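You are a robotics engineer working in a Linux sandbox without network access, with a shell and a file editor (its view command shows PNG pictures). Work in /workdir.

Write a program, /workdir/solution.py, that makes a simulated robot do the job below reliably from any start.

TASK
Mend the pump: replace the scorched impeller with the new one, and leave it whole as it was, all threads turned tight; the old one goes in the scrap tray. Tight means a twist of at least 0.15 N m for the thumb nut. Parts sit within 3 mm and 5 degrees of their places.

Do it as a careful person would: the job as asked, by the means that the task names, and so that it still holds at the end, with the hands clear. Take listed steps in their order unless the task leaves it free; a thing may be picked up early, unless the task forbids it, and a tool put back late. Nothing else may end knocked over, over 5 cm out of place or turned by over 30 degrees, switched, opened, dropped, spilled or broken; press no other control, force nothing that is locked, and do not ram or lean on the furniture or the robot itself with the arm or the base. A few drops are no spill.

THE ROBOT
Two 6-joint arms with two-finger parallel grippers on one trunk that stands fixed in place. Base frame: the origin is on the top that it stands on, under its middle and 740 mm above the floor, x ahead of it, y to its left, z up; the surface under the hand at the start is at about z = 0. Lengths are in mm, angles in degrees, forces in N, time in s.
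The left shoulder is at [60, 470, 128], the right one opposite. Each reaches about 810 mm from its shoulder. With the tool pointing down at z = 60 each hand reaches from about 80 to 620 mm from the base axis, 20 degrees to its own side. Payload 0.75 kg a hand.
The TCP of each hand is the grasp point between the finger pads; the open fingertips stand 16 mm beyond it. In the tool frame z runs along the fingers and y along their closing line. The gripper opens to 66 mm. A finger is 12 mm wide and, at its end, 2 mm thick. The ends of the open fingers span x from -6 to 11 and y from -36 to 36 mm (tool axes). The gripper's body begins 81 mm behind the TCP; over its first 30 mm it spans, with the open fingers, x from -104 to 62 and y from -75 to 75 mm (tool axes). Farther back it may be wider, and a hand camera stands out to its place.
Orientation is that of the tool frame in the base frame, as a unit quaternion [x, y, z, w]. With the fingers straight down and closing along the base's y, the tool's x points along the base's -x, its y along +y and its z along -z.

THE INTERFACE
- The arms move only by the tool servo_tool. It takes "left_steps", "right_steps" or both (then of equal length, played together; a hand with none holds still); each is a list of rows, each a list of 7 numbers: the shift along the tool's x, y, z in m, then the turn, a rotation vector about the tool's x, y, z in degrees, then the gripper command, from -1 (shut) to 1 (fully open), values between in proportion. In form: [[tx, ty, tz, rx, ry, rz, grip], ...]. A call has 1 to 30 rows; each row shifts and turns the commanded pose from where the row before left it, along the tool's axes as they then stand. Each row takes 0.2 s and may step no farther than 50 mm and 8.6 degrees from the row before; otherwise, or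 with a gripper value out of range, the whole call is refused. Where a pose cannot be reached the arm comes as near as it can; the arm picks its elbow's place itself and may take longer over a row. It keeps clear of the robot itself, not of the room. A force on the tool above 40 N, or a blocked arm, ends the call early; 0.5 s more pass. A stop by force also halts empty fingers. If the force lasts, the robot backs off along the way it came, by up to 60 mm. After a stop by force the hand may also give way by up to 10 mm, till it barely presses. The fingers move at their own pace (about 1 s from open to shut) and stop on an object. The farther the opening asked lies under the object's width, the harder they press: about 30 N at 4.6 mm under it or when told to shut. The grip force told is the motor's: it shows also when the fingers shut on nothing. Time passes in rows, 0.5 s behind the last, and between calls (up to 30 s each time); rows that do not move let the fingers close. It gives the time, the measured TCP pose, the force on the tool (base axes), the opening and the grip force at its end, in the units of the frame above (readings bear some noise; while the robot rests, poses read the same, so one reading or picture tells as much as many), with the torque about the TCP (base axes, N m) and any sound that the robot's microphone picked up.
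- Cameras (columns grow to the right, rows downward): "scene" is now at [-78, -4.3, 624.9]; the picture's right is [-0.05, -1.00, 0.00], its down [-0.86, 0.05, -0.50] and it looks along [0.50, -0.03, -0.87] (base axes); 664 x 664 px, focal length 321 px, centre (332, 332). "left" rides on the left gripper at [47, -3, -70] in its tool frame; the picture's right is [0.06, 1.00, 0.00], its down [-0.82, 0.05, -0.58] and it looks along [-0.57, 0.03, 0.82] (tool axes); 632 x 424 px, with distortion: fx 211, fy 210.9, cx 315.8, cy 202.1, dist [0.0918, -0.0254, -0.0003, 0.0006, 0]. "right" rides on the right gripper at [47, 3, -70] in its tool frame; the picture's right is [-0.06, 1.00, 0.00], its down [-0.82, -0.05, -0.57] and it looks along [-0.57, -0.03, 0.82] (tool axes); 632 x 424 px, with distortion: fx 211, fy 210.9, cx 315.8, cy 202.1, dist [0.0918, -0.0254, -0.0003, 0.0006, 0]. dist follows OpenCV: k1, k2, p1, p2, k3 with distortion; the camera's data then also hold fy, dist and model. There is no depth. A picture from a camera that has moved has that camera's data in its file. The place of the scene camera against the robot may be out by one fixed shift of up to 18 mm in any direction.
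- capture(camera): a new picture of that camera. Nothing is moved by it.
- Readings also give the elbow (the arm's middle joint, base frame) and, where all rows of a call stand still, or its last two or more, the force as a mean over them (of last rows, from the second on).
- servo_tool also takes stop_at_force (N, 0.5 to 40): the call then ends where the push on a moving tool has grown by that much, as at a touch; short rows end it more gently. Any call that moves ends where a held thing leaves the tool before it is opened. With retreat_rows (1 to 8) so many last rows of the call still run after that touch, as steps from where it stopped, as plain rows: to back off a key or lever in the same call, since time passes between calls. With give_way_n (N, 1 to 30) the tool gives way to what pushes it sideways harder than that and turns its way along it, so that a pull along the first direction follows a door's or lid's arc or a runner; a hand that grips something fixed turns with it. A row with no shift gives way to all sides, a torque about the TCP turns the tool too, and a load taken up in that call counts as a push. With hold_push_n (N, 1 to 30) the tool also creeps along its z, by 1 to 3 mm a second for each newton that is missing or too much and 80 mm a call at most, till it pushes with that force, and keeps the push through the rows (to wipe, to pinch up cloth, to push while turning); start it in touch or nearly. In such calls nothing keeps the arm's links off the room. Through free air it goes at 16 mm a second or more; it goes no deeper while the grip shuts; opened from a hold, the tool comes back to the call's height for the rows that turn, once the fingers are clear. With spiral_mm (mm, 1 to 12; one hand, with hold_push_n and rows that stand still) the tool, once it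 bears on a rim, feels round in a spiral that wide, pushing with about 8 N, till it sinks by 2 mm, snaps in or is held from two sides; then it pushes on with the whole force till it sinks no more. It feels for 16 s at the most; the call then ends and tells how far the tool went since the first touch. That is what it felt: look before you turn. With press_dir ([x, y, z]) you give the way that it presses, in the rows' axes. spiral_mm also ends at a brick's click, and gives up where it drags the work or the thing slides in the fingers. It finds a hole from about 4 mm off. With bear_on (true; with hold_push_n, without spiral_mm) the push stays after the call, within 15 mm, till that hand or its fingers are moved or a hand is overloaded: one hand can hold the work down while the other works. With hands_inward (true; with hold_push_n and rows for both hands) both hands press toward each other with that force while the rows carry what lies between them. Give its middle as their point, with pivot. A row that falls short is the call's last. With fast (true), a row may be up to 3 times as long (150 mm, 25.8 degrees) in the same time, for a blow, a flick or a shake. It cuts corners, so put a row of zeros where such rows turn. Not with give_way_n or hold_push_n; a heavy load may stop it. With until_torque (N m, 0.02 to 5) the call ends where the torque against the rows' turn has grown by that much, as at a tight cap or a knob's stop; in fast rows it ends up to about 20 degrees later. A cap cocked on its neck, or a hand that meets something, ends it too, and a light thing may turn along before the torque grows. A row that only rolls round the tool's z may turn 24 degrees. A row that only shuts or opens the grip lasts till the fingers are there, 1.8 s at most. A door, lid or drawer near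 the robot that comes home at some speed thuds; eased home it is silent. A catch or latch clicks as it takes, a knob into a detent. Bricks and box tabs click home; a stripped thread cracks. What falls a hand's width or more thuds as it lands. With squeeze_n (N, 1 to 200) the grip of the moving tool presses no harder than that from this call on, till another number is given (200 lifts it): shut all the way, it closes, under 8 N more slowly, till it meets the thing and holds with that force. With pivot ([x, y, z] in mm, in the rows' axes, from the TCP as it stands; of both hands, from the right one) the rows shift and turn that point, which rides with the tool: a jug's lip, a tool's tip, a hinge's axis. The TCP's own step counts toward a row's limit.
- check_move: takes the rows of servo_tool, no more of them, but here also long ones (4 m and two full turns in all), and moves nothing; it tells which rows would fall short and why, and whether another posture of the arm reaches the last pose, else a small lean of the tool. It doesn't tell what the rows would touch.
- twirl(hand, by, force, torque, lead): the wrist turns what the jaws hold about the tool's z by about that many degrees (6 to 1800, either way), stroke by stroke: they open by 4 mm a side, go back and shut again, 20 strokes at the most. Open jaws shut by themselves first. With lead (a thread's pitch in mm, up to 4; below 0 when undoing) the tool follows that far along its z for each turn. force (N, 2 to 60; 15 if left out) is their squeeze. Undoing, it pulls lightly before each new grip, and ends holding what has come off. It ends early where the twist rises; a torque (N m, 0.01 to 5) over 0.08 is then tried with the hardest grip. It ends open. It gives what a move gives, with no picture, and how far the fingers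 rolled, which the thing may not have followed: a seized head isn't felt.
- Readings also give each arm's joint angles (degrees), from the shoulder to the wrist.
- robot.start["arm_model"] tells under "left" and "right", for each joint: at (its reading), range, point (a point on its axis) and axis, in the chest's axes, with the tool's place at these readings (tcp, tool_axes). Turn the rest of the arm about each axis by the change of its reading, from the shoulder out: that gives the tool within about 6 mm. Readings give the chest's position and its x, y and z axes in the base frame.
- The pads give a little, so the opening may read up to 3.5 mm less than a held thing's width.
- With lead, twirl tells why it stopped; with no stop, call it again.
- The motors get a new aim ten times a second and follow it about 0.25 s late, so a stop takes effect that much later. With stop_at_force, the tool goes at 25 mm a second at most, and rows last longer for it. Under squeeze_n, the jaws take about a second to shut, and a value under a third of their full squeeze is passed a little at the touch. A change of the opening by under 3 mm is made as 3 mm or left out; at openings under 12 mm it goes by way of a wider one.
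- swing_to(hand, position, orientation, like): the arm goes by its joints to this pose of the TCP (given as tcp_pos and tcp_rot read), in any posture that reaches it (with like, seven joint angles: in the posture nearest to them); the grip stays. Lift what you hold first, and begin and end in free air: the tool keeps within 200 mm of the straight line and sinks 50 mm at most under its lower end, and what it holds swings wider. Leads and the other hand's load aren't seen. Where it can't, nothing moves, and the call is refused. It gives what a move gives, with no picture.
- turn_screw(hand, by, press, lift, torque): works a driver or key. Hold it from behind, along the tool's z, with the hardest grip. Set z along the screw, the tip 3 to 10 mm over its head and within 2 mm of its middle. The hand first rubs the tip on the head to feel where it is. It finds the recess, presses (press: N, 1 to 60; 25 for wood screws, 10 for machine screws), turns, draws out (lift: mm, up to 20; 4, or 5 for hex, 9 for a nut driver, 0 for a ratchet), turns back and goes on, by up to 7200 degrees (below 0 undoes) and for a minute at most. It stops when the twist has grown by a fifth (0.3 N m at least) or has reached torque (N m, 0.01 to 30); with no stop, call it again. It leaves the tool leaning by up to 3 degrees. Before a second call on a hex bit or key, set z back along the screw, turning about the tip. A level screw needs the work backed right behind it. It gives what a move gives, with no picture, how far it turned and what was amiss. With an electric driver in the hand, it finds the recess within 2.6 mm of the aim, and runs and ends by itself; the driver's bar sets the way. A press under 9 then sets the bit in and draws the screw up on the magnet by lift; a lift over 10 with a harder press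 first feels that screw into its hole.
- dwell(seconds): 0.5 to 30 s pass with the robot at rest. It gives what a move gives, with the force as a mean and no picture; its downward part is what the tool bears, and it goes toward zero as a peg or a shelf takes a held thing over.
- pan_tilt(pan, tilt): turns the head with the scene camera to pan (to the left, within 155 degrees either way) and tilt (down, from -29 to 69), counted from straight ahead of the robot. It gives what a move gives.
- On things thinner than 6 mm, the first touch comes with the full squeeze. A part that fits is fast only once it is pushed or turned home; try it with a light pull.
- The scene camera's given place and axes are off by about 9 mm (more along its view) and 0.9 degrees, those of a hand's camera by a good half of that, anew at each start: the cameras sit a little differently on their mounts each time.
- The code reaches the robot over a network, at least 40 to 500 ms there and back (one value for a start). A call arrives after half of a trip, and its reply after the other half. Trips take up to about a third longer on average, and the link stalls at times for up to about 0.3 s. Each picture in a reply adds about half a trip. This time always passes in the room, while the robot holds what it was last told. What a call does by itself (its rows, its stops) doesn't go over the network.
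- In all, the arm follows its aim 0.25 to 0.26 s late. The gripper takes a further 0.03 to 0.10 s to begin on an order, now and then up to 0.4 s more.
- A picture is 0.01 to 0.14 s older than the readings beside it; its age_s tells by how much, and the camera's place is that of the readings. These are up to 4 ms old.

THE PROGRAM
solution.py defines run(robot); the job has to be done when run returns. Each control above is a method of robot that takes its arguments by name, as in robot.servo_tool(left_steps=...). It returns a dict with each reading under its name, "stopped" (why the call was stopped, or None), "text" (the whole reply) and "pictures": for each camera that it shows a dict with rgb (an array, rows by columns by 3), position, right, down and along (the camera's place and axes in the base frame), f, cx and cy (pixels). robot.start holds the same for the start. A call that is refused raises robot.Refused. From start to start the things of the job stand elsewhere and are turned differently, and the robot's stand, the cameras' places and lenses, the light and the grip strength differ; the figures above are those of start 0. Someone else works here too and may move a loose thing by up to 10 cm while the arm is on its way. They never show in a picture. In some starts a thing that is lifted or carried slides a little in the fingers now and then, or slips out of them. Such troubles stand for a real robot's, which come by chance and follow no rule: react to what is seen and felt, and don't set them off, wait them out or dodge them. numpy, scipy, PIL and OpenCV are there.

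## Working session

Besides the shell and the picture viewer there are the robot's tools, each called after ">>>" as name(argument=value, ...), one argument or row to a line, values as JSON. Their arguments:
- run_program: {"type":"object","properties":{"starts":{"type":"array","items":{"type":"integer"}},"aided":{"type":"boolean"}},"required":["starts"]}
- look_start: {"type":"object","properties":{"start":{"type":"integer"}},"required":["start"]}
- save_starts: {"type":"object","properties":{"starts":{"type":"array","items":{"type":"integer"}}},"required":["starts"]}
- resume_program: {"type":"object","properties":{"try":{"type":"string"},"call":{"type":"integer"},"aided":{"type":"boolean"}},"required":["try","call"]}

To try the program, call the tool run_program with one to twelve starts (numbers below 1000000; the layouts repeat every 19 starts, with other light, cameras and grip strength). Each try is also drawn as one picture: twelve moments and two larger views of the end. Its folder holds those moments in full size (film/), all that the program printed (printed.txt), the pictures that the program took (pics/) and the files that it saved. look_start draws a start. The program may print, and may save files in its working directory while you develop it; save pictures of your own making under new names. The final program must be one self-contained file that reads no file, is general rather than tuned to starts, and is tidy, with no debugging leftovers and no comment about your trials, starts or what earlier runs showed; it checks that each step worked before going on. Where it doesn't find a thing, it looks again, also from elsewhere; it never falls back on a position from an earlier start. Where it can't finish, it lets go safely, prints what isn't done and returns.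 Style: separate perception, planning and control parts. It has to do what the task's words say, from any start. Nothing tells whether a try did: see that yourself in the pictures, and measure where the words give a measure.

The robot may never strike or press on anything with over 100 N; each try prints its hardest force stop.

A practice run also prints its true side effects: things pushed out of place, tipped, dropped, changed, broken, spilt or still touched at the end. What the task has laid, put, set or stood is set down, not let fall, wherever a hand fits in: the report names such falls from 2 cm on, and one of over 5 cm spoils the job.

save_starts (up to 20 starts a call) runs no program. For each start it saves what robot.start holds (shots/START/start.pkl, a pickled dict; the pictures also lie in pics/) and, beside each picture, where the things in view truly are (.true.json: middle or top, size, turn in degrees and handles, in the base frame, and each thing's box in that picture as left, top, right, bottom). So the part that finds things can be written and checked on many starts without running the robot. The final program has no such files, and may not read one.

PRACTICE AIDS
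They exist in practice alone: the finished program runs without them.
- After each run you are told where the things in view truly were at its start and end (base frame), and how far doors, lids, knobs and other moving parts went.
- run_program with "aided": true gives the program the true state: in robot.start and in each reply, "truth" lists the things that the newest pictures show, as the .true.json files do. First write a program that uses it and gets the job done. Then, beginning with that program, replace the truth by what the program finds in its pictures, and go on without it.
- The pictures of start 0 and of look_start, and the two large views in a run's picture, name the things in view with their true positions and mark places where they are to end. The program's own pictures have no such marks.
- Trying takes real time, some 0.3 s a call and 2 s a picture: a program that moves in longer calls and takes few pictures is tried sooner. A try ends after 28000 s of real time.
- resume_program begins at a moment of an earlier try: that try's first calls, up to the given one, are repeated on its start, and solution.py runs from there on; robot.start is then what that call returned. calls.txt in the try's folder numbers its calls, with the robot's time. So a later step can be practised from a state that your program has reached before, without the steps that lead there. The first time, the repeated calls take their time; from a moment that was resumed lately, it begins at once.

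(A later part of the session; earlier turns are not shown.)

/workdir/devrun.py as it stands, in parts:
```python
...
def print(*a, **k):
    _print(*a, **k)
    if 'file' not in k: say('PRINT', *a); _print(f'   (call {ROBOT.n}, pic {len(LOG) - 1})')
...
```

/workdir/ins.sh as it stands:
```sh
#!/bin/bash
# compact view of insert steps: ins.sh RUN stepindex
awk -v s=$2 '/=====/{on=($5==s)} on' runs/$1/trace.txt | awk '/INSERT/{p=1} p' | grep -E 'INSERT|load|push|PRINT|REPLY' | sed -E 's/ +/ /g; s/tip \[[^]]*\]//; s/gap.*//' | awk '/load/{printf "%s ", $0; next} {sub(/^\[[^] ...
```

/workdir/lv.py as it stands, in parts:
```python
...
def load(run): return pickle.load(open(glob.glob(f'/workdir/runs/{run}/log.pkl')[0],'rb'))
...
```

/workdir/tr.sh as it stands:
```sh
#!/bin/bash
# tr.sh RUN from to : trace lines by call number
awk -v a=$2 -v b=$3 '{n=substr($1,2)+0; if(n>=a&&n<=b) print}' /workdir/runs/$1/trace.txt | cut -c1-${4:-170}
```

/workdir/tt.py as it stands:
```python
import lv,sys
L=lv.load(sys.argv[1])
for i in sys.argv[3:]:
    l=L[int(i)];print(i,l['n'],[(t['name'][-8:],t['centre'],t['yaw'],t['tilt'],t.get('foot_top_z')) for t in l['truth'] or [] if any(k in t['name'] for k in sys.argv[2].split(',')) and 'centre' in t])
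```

```bash
cd /workdir; ./tr.sh 023_start45 270 300 150 | cut -c1-150; ./ins.sh 023_start40 6 | head -70
```

```text
[274 t506 p76]   settle 5 [ 0.21 -0.12  0.46 -0.51 -0.25  0.04] [2.3 4.1 0.6]
[275 t506 p77]     pump 0 0.77 299 [ 0.13 -0.15 -0.13 -0.02  0.02  0.09]
[276 t508 p77]   follow 6 r tip [272.2   16.93  93.71] F[2.1 6.3 1.4] gap 51.9 err [-1.65  0.81  2.91] j [ 67.  39.  53.  -2.  86. -31.]
[282 t513 p77]   settle 6 [-0.05  0.38  0.61  0.07 -0.3  -0.06] [-1.4 -3.  -0.2]
[284 t514 p78]     pump 0 0.77 266 [ 0.4  -1.02  0.42 -0.18 -0.13  0.13]
[285 t516 p78]   roll 1 (0, 0) True twist 0.04 r tip [273.74  17.61  91.29] F[-1.9 -3.   0.2] gap 42.7
[285 t516 p78] DRAW_OFF
[286 t517 p78]   push [0.  0.  2.5] [0 0 0] r tip [273.44  17.57  91.09] F[-1.1 -3.5 -2.7] gap 42.7
[287 t518 p78]   push [ 0.11 -0.15  2.5 ] [0 0 0] r tip [273.35  17.57  91.11] F[ 0.4 -0.1 -5.9] gap 42.7
[288 t519 p78]   push [ 0.15 -0.01  2.5 ] [0 0 0] r tip [273.19  17.33  91.11] F[-0.6 -1.2 -7.2] gap 42.7
[289 t520 p78]   push [0.19 0.07 2.5 ] [0 0 0] r tip [272.65  16.66  91.3 ] F[-1.8 -2.6 -9.6] gap 42.7
[290 t521 p78]   push [0.39 0.31 2.5 ] [0 0 0] r tip [272.07  15.61  91.21] F[ -1.8  -3.8 -11.8] gap 42.7
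[291 t522 p78]   push [0.6  0.43 2.5 ] [0 0 0] r tip [271.91  15.63  91.2 ] F[ -3.3  -5.3 -12.5] gap 42.7
[292 t522 p78]   push [ 0.55 -0.05  2.5 ] [0 0 0] r tip [271.87  15.27  91.6 ] F[ -2.4  -7.9 -14.4] gap 42.7
[293 t523 p78]   push [ 0.64 -0.71  2.5 ] [0 0 0] r tip [272.32  14.4   92.59] F[ -3.   -8.3 -15.1] gap 42.7
[294 t524 p78]   push [ 0.44 -0.51  2.5 ] [0 0 0] r tip [272.51  13.27  93.43] F[ -4.1  -7.6 -21.3] gap 42.7
[295 t525 p78]   push [0.02 0.13 2.5 ] [0 0 0] r tip [273.52  12.88  95.91] F[ -2.6  -8.6 -21.9] gap 41.8
[296 t526 p78]   follow 3 r tip [271.35  16.32  92.49] F[ 1.1 -0.3  5.2] gap 41.8 err [-2.27 -1.17  1.21] j [ 67.  40.  53.  -2.  87. -31.]
[298 t528 p78]   roll 1 (0, 52) True twist -0.01 r tip [271.2   16.33  93.19] F[-0.6 -1.9 -1.4] gap 51.9
[298 t528 p78] PRINT the scorched impeller does not come off; trying again
[298 t528 p78] RECOVER
[300 t530 p78]   roll 1 (0, 61.9) True twist -0.02 r tip [272.07  17.63  93.08] F[1.2 3.  1.2] gap 61.8
 INSERT
[314 t582 p83] load [ 0.6 2.28 127.21] tilt 0.6 [319 t586 p84] load [ -0.13 0.58 124.69] tilt 0.4 [321 t589 p85] load [ 0.14 0.78 113.27] tilt 0.6  push [-0.07 -0.39 -3. ] [-0.02 -0. -0. ] r  F[0.8 0.
[323 t591 p86] load [ 0.22 -0.24 109.96] tilt 0.5  push [-0.11 0.12 -3. ] [-0. -0. -0.] r  F[0.7 0.7 1.1] 
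[325 t592 p87] load [ 0.55 -0.34 107.06] tilt 0.5  push [-0.27 0.17 -3. ] [-0. -0. -0.] r  F[ 0.5 -0.6 1.4] 
[327 t594 p88] load [ 0.4 -0.61 104.12] tilt 0.8  push [-0.2 0.3 -3. ] [-0.04 -0. -0. ] r  F[-0.3 -0.8 4.4] 
[329 t595 p89] load [ 0.39 -0.63 101.29] tilt 0.9  push [-0.53 0.85 -1.1 ] [-0.11 -0. -0. ] r  F[0.9 0.7 0.6] 
[331 t597 p90] load [ 0.13 -0.07 99.62] tilt 1.0  push [-0.06 0.04 -3. ] [-0.15 -0. -0. ] r  F[ 0.2 -0.2 1.5] 
[333 t598 p91] load [-0.24 0.08 95.04] tilt 0.6  push [ 0. 0. -3.] [-0.04 -0. -0. ] r  F[ 0.4 -0.1 1.6] 
[335 t600 p92] load [-0.06 0.21 93.47] tilt 0.7  push [ 0. 0. -3.] [-0.05 -0. -0. ] r  F[ 0.5 -0.3 7.2] 
[337 t601 p93] load [ 0.03 0.22 91.23] tilt 0.2  push [ 0. 0. -3.] [-0. -0. -0.] r  F[-1.1 -3.7 13.8] 
[339 t602 p94] load [ 0.05 0.17 91.2 ] tilt 0.3  push [ 0. -0.21 -3. ] [-0. -0. -0.] r  F[-3.3 -3.8 18.8] 
[341 t604 p95] load [ 0.04 0.12 91.19] tilt 0.2  push [-0.09 -0.24 -3. ] [-0. -0. -0.] r  F[-2. -4.8 22.5] 
[343 t605 p96] load [ 0.11 0.09 91.1 ] tilt 0.5  push [ 0. -0.54 -1.5 ] [-0. -0. -0.] r  F[-2.2 -3.6 23.6] 
[345 t607 p97] load [ 0.02 0.06 90.52] tilt 0.3  push [ 0. -0.18 -1.5 ] [-0. -0. -0.] r  F[-2.3 -5. 26.1] 
[347 t608 p98] load [ 0.02 0.05 90.5 ] tilt 0.4  push [ 0. -0.6 -1.5] [-0. -0. -0.] r  F[-3.2 -6.9 28.1] 
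[349 t610 p99] load [-0.01 0.13 90.44] tilt 0.6  REPLY None ['heard: snap']
 push [-0.06 -1.17 -1.5 ] [-0. -0. -0.] r  F[-2.9 -6.3 32.2] 
[351 t611 p100] load [ 0.01 0.03 90.65] tilt 0.7  PRINT the new impeller does not sit on its seat; trying again
 push [0. 0. 2.5] [0 0 0] r  F[-0.7 -0.6 0.1] 
 push [0.08 0.12 2.5 ] [0 0 0] r  F[ 0.5 0.9 -2. ] 
 push [0.11 0.02 2.5 ] [0 0 0] r  F[-0.7 0.7 -3.1] 
 push [0.15 0.09 2.5 ] [0 0 0] r  F[ 0.5 1.8 -3.3] 
 push [0.11 0.02 4. ] [0 0 0] r  F[-0.3 -1.1 -2.7] 
 push [0.19 0.01 4. ] [0 0 0] r  F[-0.5 -1.8 -2.3] 
 push [0.1 0.03 4. ] [0 0 0] r  F[-1.2 -1.4 -2.3] 
 push [-0.01 -0.15 4. ] [0 0 0] r  F[-0.8 -0.1 -1.7] 
 push [-0.18 -0.32 4. ] [0 0 0] r  F[-0.6 0.2 -1.4] 
 push [0.03 0.04 4. ] [0 0 0] r  F[-0.5 -0.5 -1.9] 
 push [-0.06 -0.28 4. ] [0 0 0] r  F[ 0.5 -0.2 -2.5] 
 push [-0.1 -0.19 4. ] [0 0 0] r  F[-0.4 0.2 -1.7] 
 push [0.07 0.09 4. ] [0 0 0] r  F[-1.1 -0.2 -1.8] 
 push [0.1 0.13 4. ] [0 0 0] r  F[ 0.1 0.2 -2.3] 
 INSERT
[385 t654 p106] load [ -0.73 2.3 127.62] tilt 0.5 [390 t659 p107] load [ 0.09 0.11 123.87] tilt 0.3 [392 t661 p108] load [ -0.97 -1.93 110.28] tilt 0.4  push [ 0.49 0.97 -3. ] [-0. -0. -0.] r  F[0. 1.
[394 t663 p109] load [ -0.64 -0.9 106.5 ] tilt 0.3  push [ 0.32 0.45 -1. ] [-0. -0. -0.] r  F[1.2 0.6 1.9] 
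[396 t664 p110] load [ -0.64 -0.9 106.14] tilt 0.4  push [ 0.32 0.45 -1. ] [-0. -0. -0.] r  F[-0.6 -1. 1.4] 
[398 t666 p111] load [ -0.34 -0.39 103.88] tilt 0.3  push [ 0.17 0.2 -3. ] [-0. -0. -0.] r  F[-0.2 0.1 1.4] 
[400 t667 p112] load [ 0.29 0.73 102.09] tilt 0.1  push [-0.14 -0.36 -3. ] [-0. -0. -0.] r  F[-1.3 -1.4 14.7] 
[402 t669 p113] load [ 0.23 0.58 101.69] tilt 0.2  push [-0.36 -0.93 2. ] [-0. -0. -0.] r  F[ 1. 1.4 11.4] 
[404 t670 p114] load [ 0.17 0.28 101.2 ] tilt 0.2  push [-0.53 -0.85 1.26] [-0. -0. -0.] r  F[2.6 3.5 1.5] 
[406 t672 p115] load [-0.23 -0.49 99.89] tilt 0.2  push [ 0.11 0.24 -3. ] [-0. -0. -0.] r  F[0.1 1.5 1.5] 
[408 t673 p116] load [-0.25 -0.41 98.86] tilt 0.2  push [ 0.12 0.21 -3. ] [-0. -0. -0.] r  F[0. 0.9 1.4] 
[410 t674 p117] load [-0.19 -0.35 96.75] tilt 0.4  push [ 0. 0. -3.] [-0. -0. -0.] r  F[0.4 0.3 1.3] 
[412 t676 p118] load [-0.13 -0.3 94.04] tilt 0.4  push [ 0. 0. -3.] [-0. -0. -0.] r  F[0.5 0.3 3. ] 
[414 t678 p119] load [-0.14 -0.24 91.42] tilt 0.2  push [ 0. 0. -3.] [-0. -0. -0.] r  F[-0.5 0.3 13.1] 
[416 t679 p120] load [ 0.18 0.11 91.14] tilt 0.2  push [ 0. 0. -3.] [-0. -0. -0.] r  F[-2.2 -3.3 18.9] 
[418 t680 p121] load [ 0.15 0.07 91.15] tilt 0.3  push [ 0. -0.09 -3. ] [-0. -0. -0.] r  F[-2.6 -6. 21. ] 
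[420 t682 p122] load [ 0. -0.15 90.23] tilt 0.5  push [ 0. -0.9 -3. ] [-0. -0. -0.] r  F[-2.1 -2. 24.9] 
[422 t683 p123] load [-0.02 -0.12 90.22] tilt 0.3  push [ 0. 0. -1.5] [-0. -0. -0.] r  F[-3.3 -6.1 29.3] 
[424 t685 p124] load [-0.06 -0.08 90.18] tilt 0.3  push [-0.09 -0.93 -1.5 ] [-0. -0. -0.] r  F[-2. -3.9 30.1] 
[426 t686 p125] load [-0.02 -0.15 90.26] tilt 0.3  REPLY None ['heard: pop']
 push [ 0. -0.27 -1.5 ] [-0. -0. -0.] r  F[-2.2 -3.7 32.9] 
[428 t688 p126] load [ 0.04 -0.01 90.26] tilt 0.5  REPLY None ['heard: snap']
```

```bash
cd /workdir; ./tr.sh 023_start40 349 372 170;  python tt.py 023_start40 'new imp,motor' 96 97 98 99 100 101 102 103 104 105 122 123 124 125 126 127; ./tr.sh 023_start40 426 434 170; grep -h 'heard' runs/02[23]*/trace.txt | sed -E 's/^\[[^]]*\]//' | sort | uniq -c
```

```text
[349 t610 p99]     track new impeller 0.77 98 [ 0.01  0.04 -0.05 -0.02 -0.13  0.06]
[349 t610 p99]     pump 0 0.73 132 [-0.05 -0.11  0.02 -0.06  0.02  0.05]
[349 t610 p99]   load [-0.01  0.13 90.44] tilt 0.6
[350 t611 p99] REPLY None ['heard: snap']
[350 t611 p99]   push [-0.06 -1.17 -1.5 ] [-0. -0. -0.] r tip [ 278.69 -131.25   91.01] F[-2.9 -6.3 32.2] gap 42.9
[351 t611 p100]     track new impeller 0.79 100 [-0.01 -0.1   0.08 -0.26  0.08  0.01]
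[351 t611 p100]     pump 0 0.7 128 [-0.02  0.12 -0.03  0.    0.01 -0.07]
[351 t611 p100]   load [ 0.01  0.03 90.65] tilt 0.7
[351 t611 p100] LEAVE_ON_PUMP
[353 t614 p100]   roll 1 (0, 52) True twist 0.0 r tip [ 278.92 -131.62   92.33] F[ 0.7  1.1 -0.1] gap 51.8
[354 t618 p100]   follow 16 r tip [ 278.63 -132.29  139.12] F[ 0.   0.7 -2.3] gap 51.8 err [-0.22 -0.57 -0.71] j [ 56.   7.  95.   2.  75. -33.]
[355 t618 p101]     pump 0 0.65 170 [ 0.22 -1.   -0.18 -0.13  0.08  0.09]
[355 t618 p101]     track new impeller 0.91 129 [-0.02 -0.06  2.2   0.54 -0.2  -0.27]
[355 t618 p101] PRINT the new impeller does not sit on its seat; trying again
[355 t618 p101] RECOVER
[357 t621 p101]   roll 1 (0, 61.8) True twist 0.01 r tip [ 277.54 -131.01  140.2 ] F[ 0.2  0.  -0.3] gap 61.8
[358 t624 p101]   follow 12 r tip [ 276.51 -131.32  185.5 ] F[ 0.1 -0.2 -2. ] gap 61.8 err [-1.01 -0.29  0.3 ] j [ 56.   6.  88.   2.  84. -32.]
[358 t624 p101] ENGAGE
[358 t624 p101] REST
[359 t626 p101]   roll 1 (0, 52) True twist 0.04 r tip [ 276.44 -131.05  186.28] F[ 0.2 -0.7 -2.8] gap 51.8
[360 t628 p101]   follow 4 r tip [ 277.32 -131.15  138.27] F[-0.1  0.9  1.3] gap 51.8 err [-1.29  0.63 -0.03] j [ 57.   9.  93.   1.  78. -33.]
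[361 t628 p102]     pump 40 0.72 299 [ 0.44  0.12  1.11 -0.22 -0.26  0.07]
[361 t628 p102] CLOSE_IN
[362 t631 p102]   follow 7 r tip [ 277.33 -131.65  111.81] F[-0.8  0.4  1. ] gap 51.8 err [-1.31  0.12 -0.49] j [ 57.  10.  96.   1.  74. -33.]
[363 t632 p102]   settle 1 [ 0.28 -0.79 -0.72  0.19 -0.13 -0.11] [ 0.8  1.5 -0.3]
[364 t632 p103]     pump 0 0.66 245 [-0.14  0.24  0.66  0.16 -0.08 -0.04]
[365 t634 p103]   follow 6 r tip [ 278.68 -131.8    90.91] F[-0.4  1.2  1.2] gap 51.8 err [0.07 0.   0.11] j [ 57.  12.  98.   1.  70. -33.]
[365 t634 p103]   settle 0 [ 0.07  0.    0.11 -0.   -0.03  0.13] [-0.4  1.2  1.2]
[367 t636 p104]     pump 0 0.59 199 [-0.44 -0.62 -0.81 -0.6   0.05  0.18]
[367 t636 p104]     pump 30 0.6 204 [-0.07 -0.02  0.37 -0.08 -0.19  0.05]
[368 t638 p104]   roll 1 (0, 0) True twist 0.0 r tip [ 279.41 -133.13   90.57] F[-0.7 -0.4  0.4] gap 42.5
[368 t638 p104] DRAW_OFF
[369 t639 p104]   push [0.  0.  2.5] [0 0 0] r tip [ 279.18 -133.45   90.76] F[-0.7 -0.6  0.1] gap 42.5
[370 t640 p104]   push [0.08 0.12 2.5 ] [0 0 0] r tip [ 279.07 -133.22   91.96] F[ 0.5  0.9 -2. ] gap 42.5
[371 t641 p104]   push [0.11 0.02 2.5 ] [0 0 0] r tip [ 278.96 -133.44   93.66] F[-0.7  0.7 -3.1] gap 42.5
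[372 t642 p104]   push [0.15 0.09 2.5 ] [0 0 0] r tip [ 279.05 -133.28   95.16] F[ 0.5  1.8 -3.3] gap 42.5
96 343 [('impeller', [278.0, -132.0, 99.0], -179.0, 1, [90.0, 107.0]), ('mp motor', [278.0, -132.0, 67.0], -89.0, 0, [11.0, 123.0])]
97 345 [('impeller', [277.0, -132.0, 98.0], -179.0, 1, [89.0, 107.0]), ('mp motor', [278.0, -132.0, 67.0], -89.0, 0, [11.0, 123.0])]
98 347 [('impeller', [277.0, -132.0, 98.0], -179.0, 1, [89.0, 107.0]), ('mp motor', [278.0, -132.0, 67.0], -89.0, 0, [11.0, 123.0])]
99 349 [('impeller', [277.0, -132.0, 98.0], -179.0, 1, [89.0, 107.0]), ('mp motor', [278.0, -132.0, 67.0], -89.0, 0, [11.0, 123.0])]
100 351 [('impeller', [277.0, -132.0, 98.0], -179.0, 1, [89.0, 107.0]), ('mp motor', [278.0, -132.0, 67.0], -89.0, 0, [11.0, 123.0])]
101 355 [('impeller', [277.0, -132.0, 99.0], -179.0, 0, [90.0, 107.0]), ('mp motor', [278.0, -132.0, 67.0], -89.0, 0, [11.0, 123.0])]
102 361 [('impeller', [277.0, -132.0, 99.0], -179.0, 0, [90.0, 107.0]), ('mp motor', [278.0, -132.0, 67.0], -89.0, 0, [11.0, 123.0])]
103 364 [('impeller', [277.0, -132.0, 99.0], -179.0, 0, [90.0, 107.0]), ('mp motor', [278.0, -132.0, 67.0], -89.0, 0, [11.0, 123.0])]
104 367 [('impeller', [277.0, -132.0, 99.0], -179.0, 0, [90.0, 107.0]), ('mp motor', [278.0, -132.0, 67.0], -89.0, 0, [11.0, 123.0])]
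105 383 [('impeller', [278.0, -131.0, 140.0], -179.0, 1, [131.0, 149.0]), ('mp motor', [278.0, -132.0, 67.0], -89.0, 0, [11.0, 123.0])]
122 420 [('impeller', [277.0, -132.0, 98.0], -180.0, 0, [89.0, 106.0]), ('mp motor', [278.0, -132.0, 67.0], -89.0, 0, [11.0, 123.0])]
123 422 [('impeller', [277.0, -132.0, 98.0], -179.0, 0, [89.0, 106.0]), ('mp motor', [278.0, -132.0, 67.0], -89.0, 0, [11.0, 123.0])]
124 424 [('impeller', [278.0, -132.0, 98.0], -180.0, 0, [89.0, 106.0]), ('mp motor', [278.0, -132.0, 67.0], -89.0, 0, [11.0, 123.0])]
125 426 [('impeller', [278.0, -132.0, 98.0], -180.0, 0, [89.0, 106.0]), ('mp motor', [278.0, -132.0, 67.0], -89.0, 0, [11.0, 123.0])]
126 428 [('impeller', [278.0, -132.0, 98.0], -179.0, 0, [89.0, 107.0]), ('mp motor', [278.0, -132.0, 67.0], -89.0, 0, [11.0, 123.0])]
127 432 [('impeller', [278.0, -132.0, 98.0], -179.0, 0, [89.0, 106.0]), ('mp motor', [278.0, -132.0, 67.0], -89.0, 0, [11.0, 123.0])]
[426 t686 p125]     track new impeller 0.81 103 [ 0.05 -0.06  0.1  -0.2   0.05 -0.21]
[426 t686 p125]     pump 0 0.7 131 [-0.02  0.04  0.06 -0.02  0.02 -0.01]
[426 t686 p125]   load [-0.02 -0.15 90.26] tilt 0.3
[427 t688 p125] REPLY None ['heard: pop']
[427 t688 p125]   push [ 0.   -0.27 -1.5 ] [-0. -0. -0.] r tip [ 278.73 -132.91   90.91] F[-2.2 -3.7 32.9] gap 42.9
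[428 t688 p126]     track new impeller 0.82 105 [ 0.07  0.05 -0.08  0.02 -0.13  0.05]
[428 t688 p126]     pump 0 0.69 129 [ 0.04 -0.07  0.02 -0.04  0.    0.02]
[428 t688 p126]   load [ 0.04 -0.01 90.26] tilt 0.5
[428 t688 p126] LEAVE_ON_PUMP
[430 t690 p126] REPLY None ['heard: snap']
[430 t690 p126]   roll 1 (0, 52) True twist -0.03 r tip [ 278.9  -133.21   91.07] F[0.9 1.4 0.1] gap 51.8
[431 t695 p126]   follow 16 r tip [ 278.02 -134.33  136.47] F[ 0.3 -0.9 -3.2] gap 51.8 err [-0.86 -1.07 -2.1 ] j [ 56.   8.  95.   2.  75. -33.]
[432 t695 p127]     pump 0 0.67 177 [ 0.36 -1.1  -0.01 -0.39 -0.04  0.04]
[432 t695 p127]     track new impeller 0.91 129 [ 0.11 -0.14  0.72  0.84 -0.1  -0.43]
[432 t695 p127] ===== 7 put the housing back p housing [425.0, -293.0, 39.0] y-120.0 t0;  impeller [278.0, -132.0, 98.0] y-179.0 t0; thumb nut [327.0, 12.0, 18.0] y-79.0 
[432 t695 p127] PICK_UP
[432 t695 p127] ENGAGE
[432 t695 p127] REST
[433 t696 p127]   roll 1 (0, 42) True twist 0.01 r tip [ 277.35 -133.64  137.39] F[-0.3 -0.3 -2.9] gap 41.8
[434 t700 p127]   follow 13 r tip [ 429.01 -297.18   98.35] F[-3.2 -2.  -1. ] gap 41.8 err [-0.78 -0.47  0.63] j [ 25.  12.  96.   1.  72. -35.]
     21  REPLY None ['heard: pop']
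     16  REPLY None ['heard: snap']
      1  REPLY stopped in row 9 (right hand): the held thing left the tool; the commanded pose is now the measured one ['heard: thud', 'stopped in row 9 (right hand): the held thing left the tool; the commanded pose is now the measured one']
```

```bash
cd /workdir; ./tr.sh 023_start45 300 345 150 | grep -E 'push|REPLY|DRAW|pump|roll'; python tt.py 023_start45 'scorched,motor' 76 78 79 80 81 82 83; for r in runs/02[23]*; do echo -n "$r "; awk '/=====/{on=($5==5)} on' $r/trace.txt | awk '/DRAW_OFF/{p=1} /see|track|follow/{p=0} p' | grep push | sed -E 's/.*F\[([^]]*)\].*/\1/' | awk 'BEGIN{m=0}{if($3<m)m=$3}END{printf "pull %s ", m}';  awk '/=====/{on=($5==6)} on' $r/trace.txt | awk '/INSERT/{p=1} /LEAVE/{p=0} p' | grep -E 'push|heard' | sed -E 's/.*F\[([^]]*)\].*/\1/' | awk 'BEGIN{m=0}/heard/{printf "%s@%s ", $NF, l; next}{l=$3; if($3>m)m=$3}END{print "push", m}'; done
```

```text
[300 t530 p78]   roll 1 (0, 61.9) True twist -0.02 r tip [272.07  17.63  93.08] F[1.2 3.  1.2] gap 61.8
[302 t535 p78]   roll 1 (0, 52) True twist -0.03 r tip [271.83  18.56 137.28] F[-2.7 -6.4 -1.8] gap 51.9
[304 t536 p79]     pump 40 0.76 325 [-3.19 -0.03 -0.15  0.25  0.22  0.86]
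[310 t543 p80]     pump 0 0.77 297 [ 0.86 -0.17  0.07 -0.03 -0.21  0.13]
[314 t547 p81]     pump 0 0.77 261 [-0.13 -0.51 -0.05 -0.1  -0.03  0.12]
[315 t549 p81]   roll 1 (0, 0) True twist -0.01 r tip [273.8   16.73  90.84] F[2.  6.6 0.1] gap 42.7
[315 t549 p81] DRAW_OFF
[316 t550 p81]   push [0.   1.08 2.5 ] [0 0 0] r tip [273.7   16.58  90.94] F[ -0.8  -2.  -13.7] gap 42.7
[317 t551 p81]   push [0.04 0.05 2.5 ] [0 0 0] r tip [273.05  15.87  91.11] F[ -1.3  -2.6 -15.2] gap 42.7
[318 t552 p81]   push [0.29 0.29 2.5 ] [0 0 0] r tip [272.61  15.05  90.75] F[ -1.6  -4.  -16.3] gap 42.7
[319 t552 p81]   push [0.44 0.27 2.5 ] [0 0 0] r tip [272.35  14.77  90.95] F[ -2.9  -4.9 -18.7] gap 42.7
[320 t553 p81]   push [0.53 0.09 2.5 ] [0 0 0] r tip [272.27  14.55  91.26] F[ -2.3  -7.2 -20.5] gap 42.7
[321 t554 p81]   push [ 0.53 -0.57  2.5 ] [0 0 0] r tip [272.44  13.8   92.16] F[ -3.   -7.8 -21.1] gap 42.7
[322 t555 p81]   push [ 0.45 -0.47  2.5 ] [0 0 0] r tip [272.54  13.49  92.74] F[ -3.3  -8.4 -21.6] gap 42.7
[323 t556 p81]   push [ 0.31 -0.53  2.5 ] [0 0 0] r tip [273.    12.36  94.15] F[ -4.1  -8.1 -21.4] gap 42.7
[324 t557 p81] REPLY None ['heard: pop']
[324 t557 p81]   push [-0.13 -0.01  2.5 ] [0 0 0] r tip [273.87  15.96 103.15] F[ 0.2 -1.4 -2.4] gap 42.7
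[325 t558 p81]   push [-0.11  0.17  4.  ] [0 0 0] r tip [274.32  16.74 107.63] F[-0.1 -0.5 -1.4] gap 42.7
[326 t558 p81]   push [-0.28 -0.11  4.  ] [0 0 0] r tip [274.12  16.35 111.15] F[-0.6 -1.6 -1.1] gap 42.7
[327 t559 p81]   push [-0.2   0.04  4.  ] [0 0 0] r tip [274.12  16.24 116.14] F[-0.1 -1.4 -1.2] gap 42.7
[328 t560 p81]   push [-0.2   0.09  4.  ] [0 0 0] r tip [274.34  16.53 122.23] F[ 0.  -2.1 -2.5] gap 42.7
[329 t561 p81]   push [-0.28 -0.02  4.  ] [0 0 0] r tip [274.06  15.99 125.05] F[-1.5 -0.5 -1.4] gap 42.7
[330 t562 p81]   push [-0.17  0.19  4.  ] [0 0 0] r tip [274.17  16.28 131.04] F[-1.  -2.  -1.7] gap 42.7
[335 t570 p83]   push [ 0.   0.  -2.5] [0 0 0] r tip [ 278.97 -197.37   31.14] F[ 0.6 -0.3  0.5] gap 42.7
[336 t571 p83]   push [ 0.   0.  -2.5] [0 0 0] r tip [ 278.99 -197.64   28.38] F[-0.2  1.1  2.1] gap 42.7
[337 t572 p83]   push [ 0.   0.  -2.5] [0 0 0] r tip [ 279.27 -197.58   25.95] F[0.2 0.6 0.7] gap 42.7
[338 t572 p83]   push [ 0.   0.  -2.5] [0 0 0] r tip [ 279.58 -197.27   22.93] F[-0.8  0.8  2. ] gap 42.7
[339 t573 p83]   push [ 0.   0.  -2.5] [0 0 0] r tip [ 279.26 -197.84   20.52] F[1.  1.  1.4] gap 42.7
[340 t574 p83]   push [ 0.   0.  -2.5] [0 0 0] r tip [ 279.66 -197.76   18.62] F[-1.3 -0.2  5. ] gap 42.7
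[341 t575 p83]   push [ 0.   0.  -2.5] [0 0 0] r tip [ 279.78 -197.63   18.43] F[-1.4 -3.  13.3] gap 42.7
[343 t577 p83]   roll 1 (0, 52) True twist 0.01 r tip [ 279.77 -197.63   18.53] F[ 0.7  1.3 -1. ] gap 51.7
76 268 [('impeller', [279.0, 20.0, 98.0], -88.0, 0, [89.0, 106.0]), ('mp motor', [280.0, 20.0, 67.0], -88.0, 0, [11.0, 123.0])]
78 284 [('impeller', [279.0, 20.0, 98.0], -88.0, 0, [89.0, 106.0]), ('mp motor', [280.0, 20.0, 67.0], -88.0, 0, [11.0, 123.0])]
79 304 [('impeller', [277.0, 18.0, 98.0], -87.0, 0, [89.0, 106.0]), ('mp motor', [278.0, 18.0, 67.0], -87.0, 0, [11.0, 123.0])]
80 310 [('impeller', [277.0, 18.0, 98.0], -87.0, 0, [89.0, 106.0]), ('mp motor', [278.0, 18.0, 67.0], -87.0, 0, [11.0, 123.0])]
81 314 [('impeller', [277.0, 18.0, 98.0], -87.0, 0, [89.0, 106.0]), ('mp motor', [278.0, 18.0, 67.0], -87.0, 0, [11.0, 123.0])]
82 331 [('impeller', [278.0, 18.0, 137.0], -87.0, 1, [129.0, 146.0]), ('mp motor', [277.0, 17.0, 67.0], -87.0, 0, [11.0, 123.0])]
83 333 [('impeller', [277.0, -193.0, 73.0], -88.0, 2, [64.0, 82.0]), ('mp motor', [277.0, 17.0, 67.0], -87.0, 0, [11.0, 123.0])]
runs/022_start20 pull 0 push 16.4
runs/022_start22 pull 0 snap']@16.4 push 20.
runs/022_start23 pull 0 snap']@20. push 21.8
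runs/022_start27 pull 0 push 32.3
runs/022_start28 pull 0 snap']@20.8 push 20.8
runs/022_start29 pull 0 snap']@13.2 push 16.1
runs/022_start32 pull 0 push 0
runs/022_start33 pull 0 snap']@21.9 push 25.8
runs/022_start34 pull 0 push 0
runs/022_start35 pull 0 push 0
runs/022_start36 pull 0 snap']@6.3 push 32.
runs/022_start37 pull 0 snap']@18.1 push 18.1
runs/023_start39 pull 0 push 0
runs/023_start40 pull -13.3 snap']@28.1 pop']@30.1 push 32.9
runs/023_start41 pull -19.2 snap']@19.3 push 21.7
runs/023_start43 pull -19.4 push 0
runs/023_start44 pull -20.7 push 32.2
runs/023_start45 pull -21.9 snap']@19.8 push 19.8
runs/023_start46 pull -13.9 snap']@14.7 push 21.
runs/023_start49 pull -16.6 snap']@20.6 push 22.7
runs/023_start50 pull 0 push 0
runs/023_start51 pull -16.6 snap']@18. push 18.
runs/023_start53 pull -18.3 pop']@27.6 push 33.8
runs/023_start54 pull 0 push 0
```

```bash
cd /workdir; python - <<'E'
import pickle,glob
for d in sorted(glob.glob('runs/02[23]*')):
    try: C=pickle.load(open(d+'/calls.pkl','rb'))
    except Exception: continue
    out=[]
    last=None
    for n,name,k,r in C:
        h=[l for l in r['text'].split('\n') if 'heard' in l]
        if name=='servo_tool': side='left' if 'left_steps' in k else 'right';last=r[side+'_wrist_force']
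        if h: out.append((n,name[:3],h[0][7:],last[2]))
    print(d[5:],out)
C=pickle.load(open('runs/023_start40/calls.pkl','rb'))
print(C[350][3]['text']);print(C[350][3].keys())
E
./ins.sh 023_start53 6 | tail -14;./ins.sh 023_start44 6 | tail -14
```

```text
022_start20 [(245, 'ser', 'pop', -3.1)]
022_start22 [(245, 'ser', 'pop', -0.6), (346, 'ser', 'snap', 20.0)]
022_start23 [(346, 'ser', 'pop', -2.7), (456, 'ser', 'snap', 21.8)]
022_start27 [(284, 'ser', 'pop', -3.7)]
022_start28 [(352, 'ser', 'pop', -2.7), (440, 'ser', 'snap', 20.2)]
022_start29 [(248, 'ser', 'pop', -4.0), (405, 'ser', 'snap', 16.1)]
022_start32 []
022_start33 [(288, 'ser', 'pop', -1.5), (356, 'ser', 'snap', 25.8)]
022_start34 [(203, 'ser', 'thud', 0.9)]
022_start35 [(247, 'ser', 'pop', -3.2)]
022_start36 [(268, 'ser', 'pop', -2.6), (414, 'ser', 'snap', 13.3)]
022_start37 [(312, 'ser', 'pop', -2.3), (401, 'ser', 'snap', 14.2)]
023_start39 []
023_start40 [(273, 'ser', 'pop', -3.0), (350, 'ser', 'snap', 32.2), (427, 'ser', 'pop', 32.9), (430, 'ser', 'snap', 0.1)]
023_start41 [(272, 'ser', 'pop', -4.4), (349, 'ser', 'snap', 21.7)]
023_start43 [(324, 'ser', 'pop', -3.3)]
023_start44 [(270, 'ser', 'pop', -4.0), (360, 'ser', 'snap', -0.3)]
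023_start45 [(324, 'ser', 'pop', -2.4), (404, 'ser', 'snap', 19.2)]
023_start46 [(299, 'ser', 'pop', -1.7), (380, 'ser', 'snap', 21.0)]
023_start49 [(310, 'ser', 'pop', -2.5), (383, 'ser', 'snap', 22.7)]
023_start50 []
023_start51 [(333, 'ser', 'pop', -2.5), (417, 'ser', 'snap', 16.3)]
023_start53 [(288, 'ser', 'pop', -3.1), (378, 'ser', 'pop', 26.5), (389, 'ser', 'snap', -0.8)]
023_start54 []
taken
dict_keys(['stopped', 'text', 'taken'])
[363 t620 p102] load [ 0.22 -0.22 90.21] tilt 0.3  push [ 0. 0. -3.] [-0. -0. -0.] l  F[-1.8 4.5 17.5] 
[365 t622 p103] load [ 0.18 -0.25 90.23] tilt 0.4  push [ 0. 0.45 -3. ] [-0. -0. -0.] l  F[-2.2 4.4 18.9] 
[367 t623 p104] load [ 0.23 -0.25 90.04] tilt 0.8  push [ 0. 0.42 -3. ] [ 0.07 -0. -0. ] l  F[-3.2 5.1 20.8] 
[369 t624 p105] load [ 0.21 -0.11 89.63] tilt 1.1  push [-0.06 0.63 -3. ] [ 0.14 -0. -0. ] l  F[-4. 3.6 21.6] 
[371 t625 p106] load [ 0.2 0.02 89.07] tilt 0.6  push [-0.3 0.18 -3. ] [ 0.02 -0. -0. ] l  F[-2.6 4. 22.7] 
[373 t626 p107] load [ 0.2 0.03 89.07] tilt 0.6  push [ 0. 0.3 -1.5] [ 0.03 -0. -0. ] l  F[-2.9 5. 24.4] 
[375 t628 p108] load [ 0.22 0.04 89.02] tilt 0.7  push [ 0. 0.6 -1.5] [ 0.04 -0. -0. ] l  F[-0.4 -0.9 27.6] 
[377 t629 p109] load [ 0.23 0.03 89.06] tilt 0.8  REPLY None ['heard: pop']
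 push [ 0. 0. -1.5] [ 0.08 -0. -0. ] l  F[-0.9 2. 26.5] 
[379 t630 p110] load [ 0.32 0.02 89.09] tilt 0.6  push [ 0. 0. -1.5] [ 0.01 -0. -0. ] l  F[-2.4 2.5 29.3] 
[381 t631 p111] load [ 0.29 0.01 89.16] tilt 0.7  push [ 0. 0. -1.5] [ 0.04 -0. -0. ] l  F[-5.1 9. 25. ] 
[383 t633 p112] load [ 0.3 -0.01 89.23] tilt 0.8  push [-0.63 1.8 -1.5 ] [ 0.07 -0. -0. ] l  F[-1.8 1.2 29.7] 
[385 t634 p113] load [ 0.33 -0. 89.21] tilt 0.8  push [ 0. 0. -1.5] [ 0.08 -0. -0. ] l  F[-1.7 2.5 33.8] 
[387 t635 p114] load [ 0.35 -0.02 89.24] tilt 0.9  REPLY None ['heard: snap']
[332 t617 p90] load [ 0.23 0.21 99.76] tilt 0.4  push [-0.73 -0.69 0.1 ] [-0. -0. -0.] r  F[0.2 1.2 1.4] 
[334 t618 p91] load [ 0.04 -0.24 98.76] tilt 0.3  push [-0.02 0.12 -3. ] [-0. -0. -0.] r  F[1.2 2.2 0.8] 
[336 t620 p92] load [ 0.05 -0.16 96.2 ] tilt 0.4  push [ 0. 0. -3.] [-0. -0. -0.] r  F[ 0.6 -0.4 1.8] 
[338 t622 p93] load [ 0.01 -0.23 94.14] tilt 0.5  push [ 0. 0. -3.] [-0. -0. -0.] r  F[0.4 1.6 1.5] 
[340 t623 p94] load [-0.06 -0.15 91.14] tilt 0.5  push [ 0. 0. -3.] [-0.01 -0. -0. ] r  F[0.1 1. 9.9] 
[342 t625 p95] load [ 0.14 0.24 90.38] tilt 0.6  push [ 0. 0. -3.] [-0.04 -0. 0. ] r  F[-3.1 -3.4 19.4] 
[344 t626 p96] load [ 0.16 0.25 90.25] tilt 0.6  push [-0.03 -0.12 -3. ] [-0.04 -0. -0. ] r  F[-2.6 -3.4 22.1] 
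[346 t628 p97] load [-0.05 0.11 89.44] tilt 0.6  push [ 0. -0.12 -1.5 ] [-0.03 -0. -0. ] r  F[-3.7 -3.8 23.8] 
[348 t629 p98] load [-0.07 0.09 89.47] tilt 0.8  push [-0.21 -0.24 -1.5 ] [-0.08 -0. -0. ] r  F[-4.2 -4.9 26.8] 
[350 t631 p99] load [-0.04 0.09 89.52] tilt 0.9  push [-0.36 -0.57 -1.5 ] [-0.11 -0. -0. ] r  F[-3.4 -3.8 26.8] 
[352 t632 p100] load [-0.04 0.05 89.55] tilt 0.9  push [-0.12 -0.24 -1.5 ] [-0.12 -0. -0. ] r  F[-3.3 -3.8 29.6] 
[354 t634 p101] load [-0.02 0.11 89.57] tilt 1.0  push [-0.09 -0.24 -1.5 ] [-0.15 -0. -0. ] r  F[-3. -3.3 29.8] 
[356 t636 p102] load [-0.04 0.12 89.54] tilt 1.1  push [ 0. -0.09 -1.5 ] [-0.16 -0. 0. ] r  F[-4.2 -4.8 32.2] 
[358 t637 p103] load [-0.03 0.09 89.59] tilt 1.1  REPLY None ['heard: snap']
```

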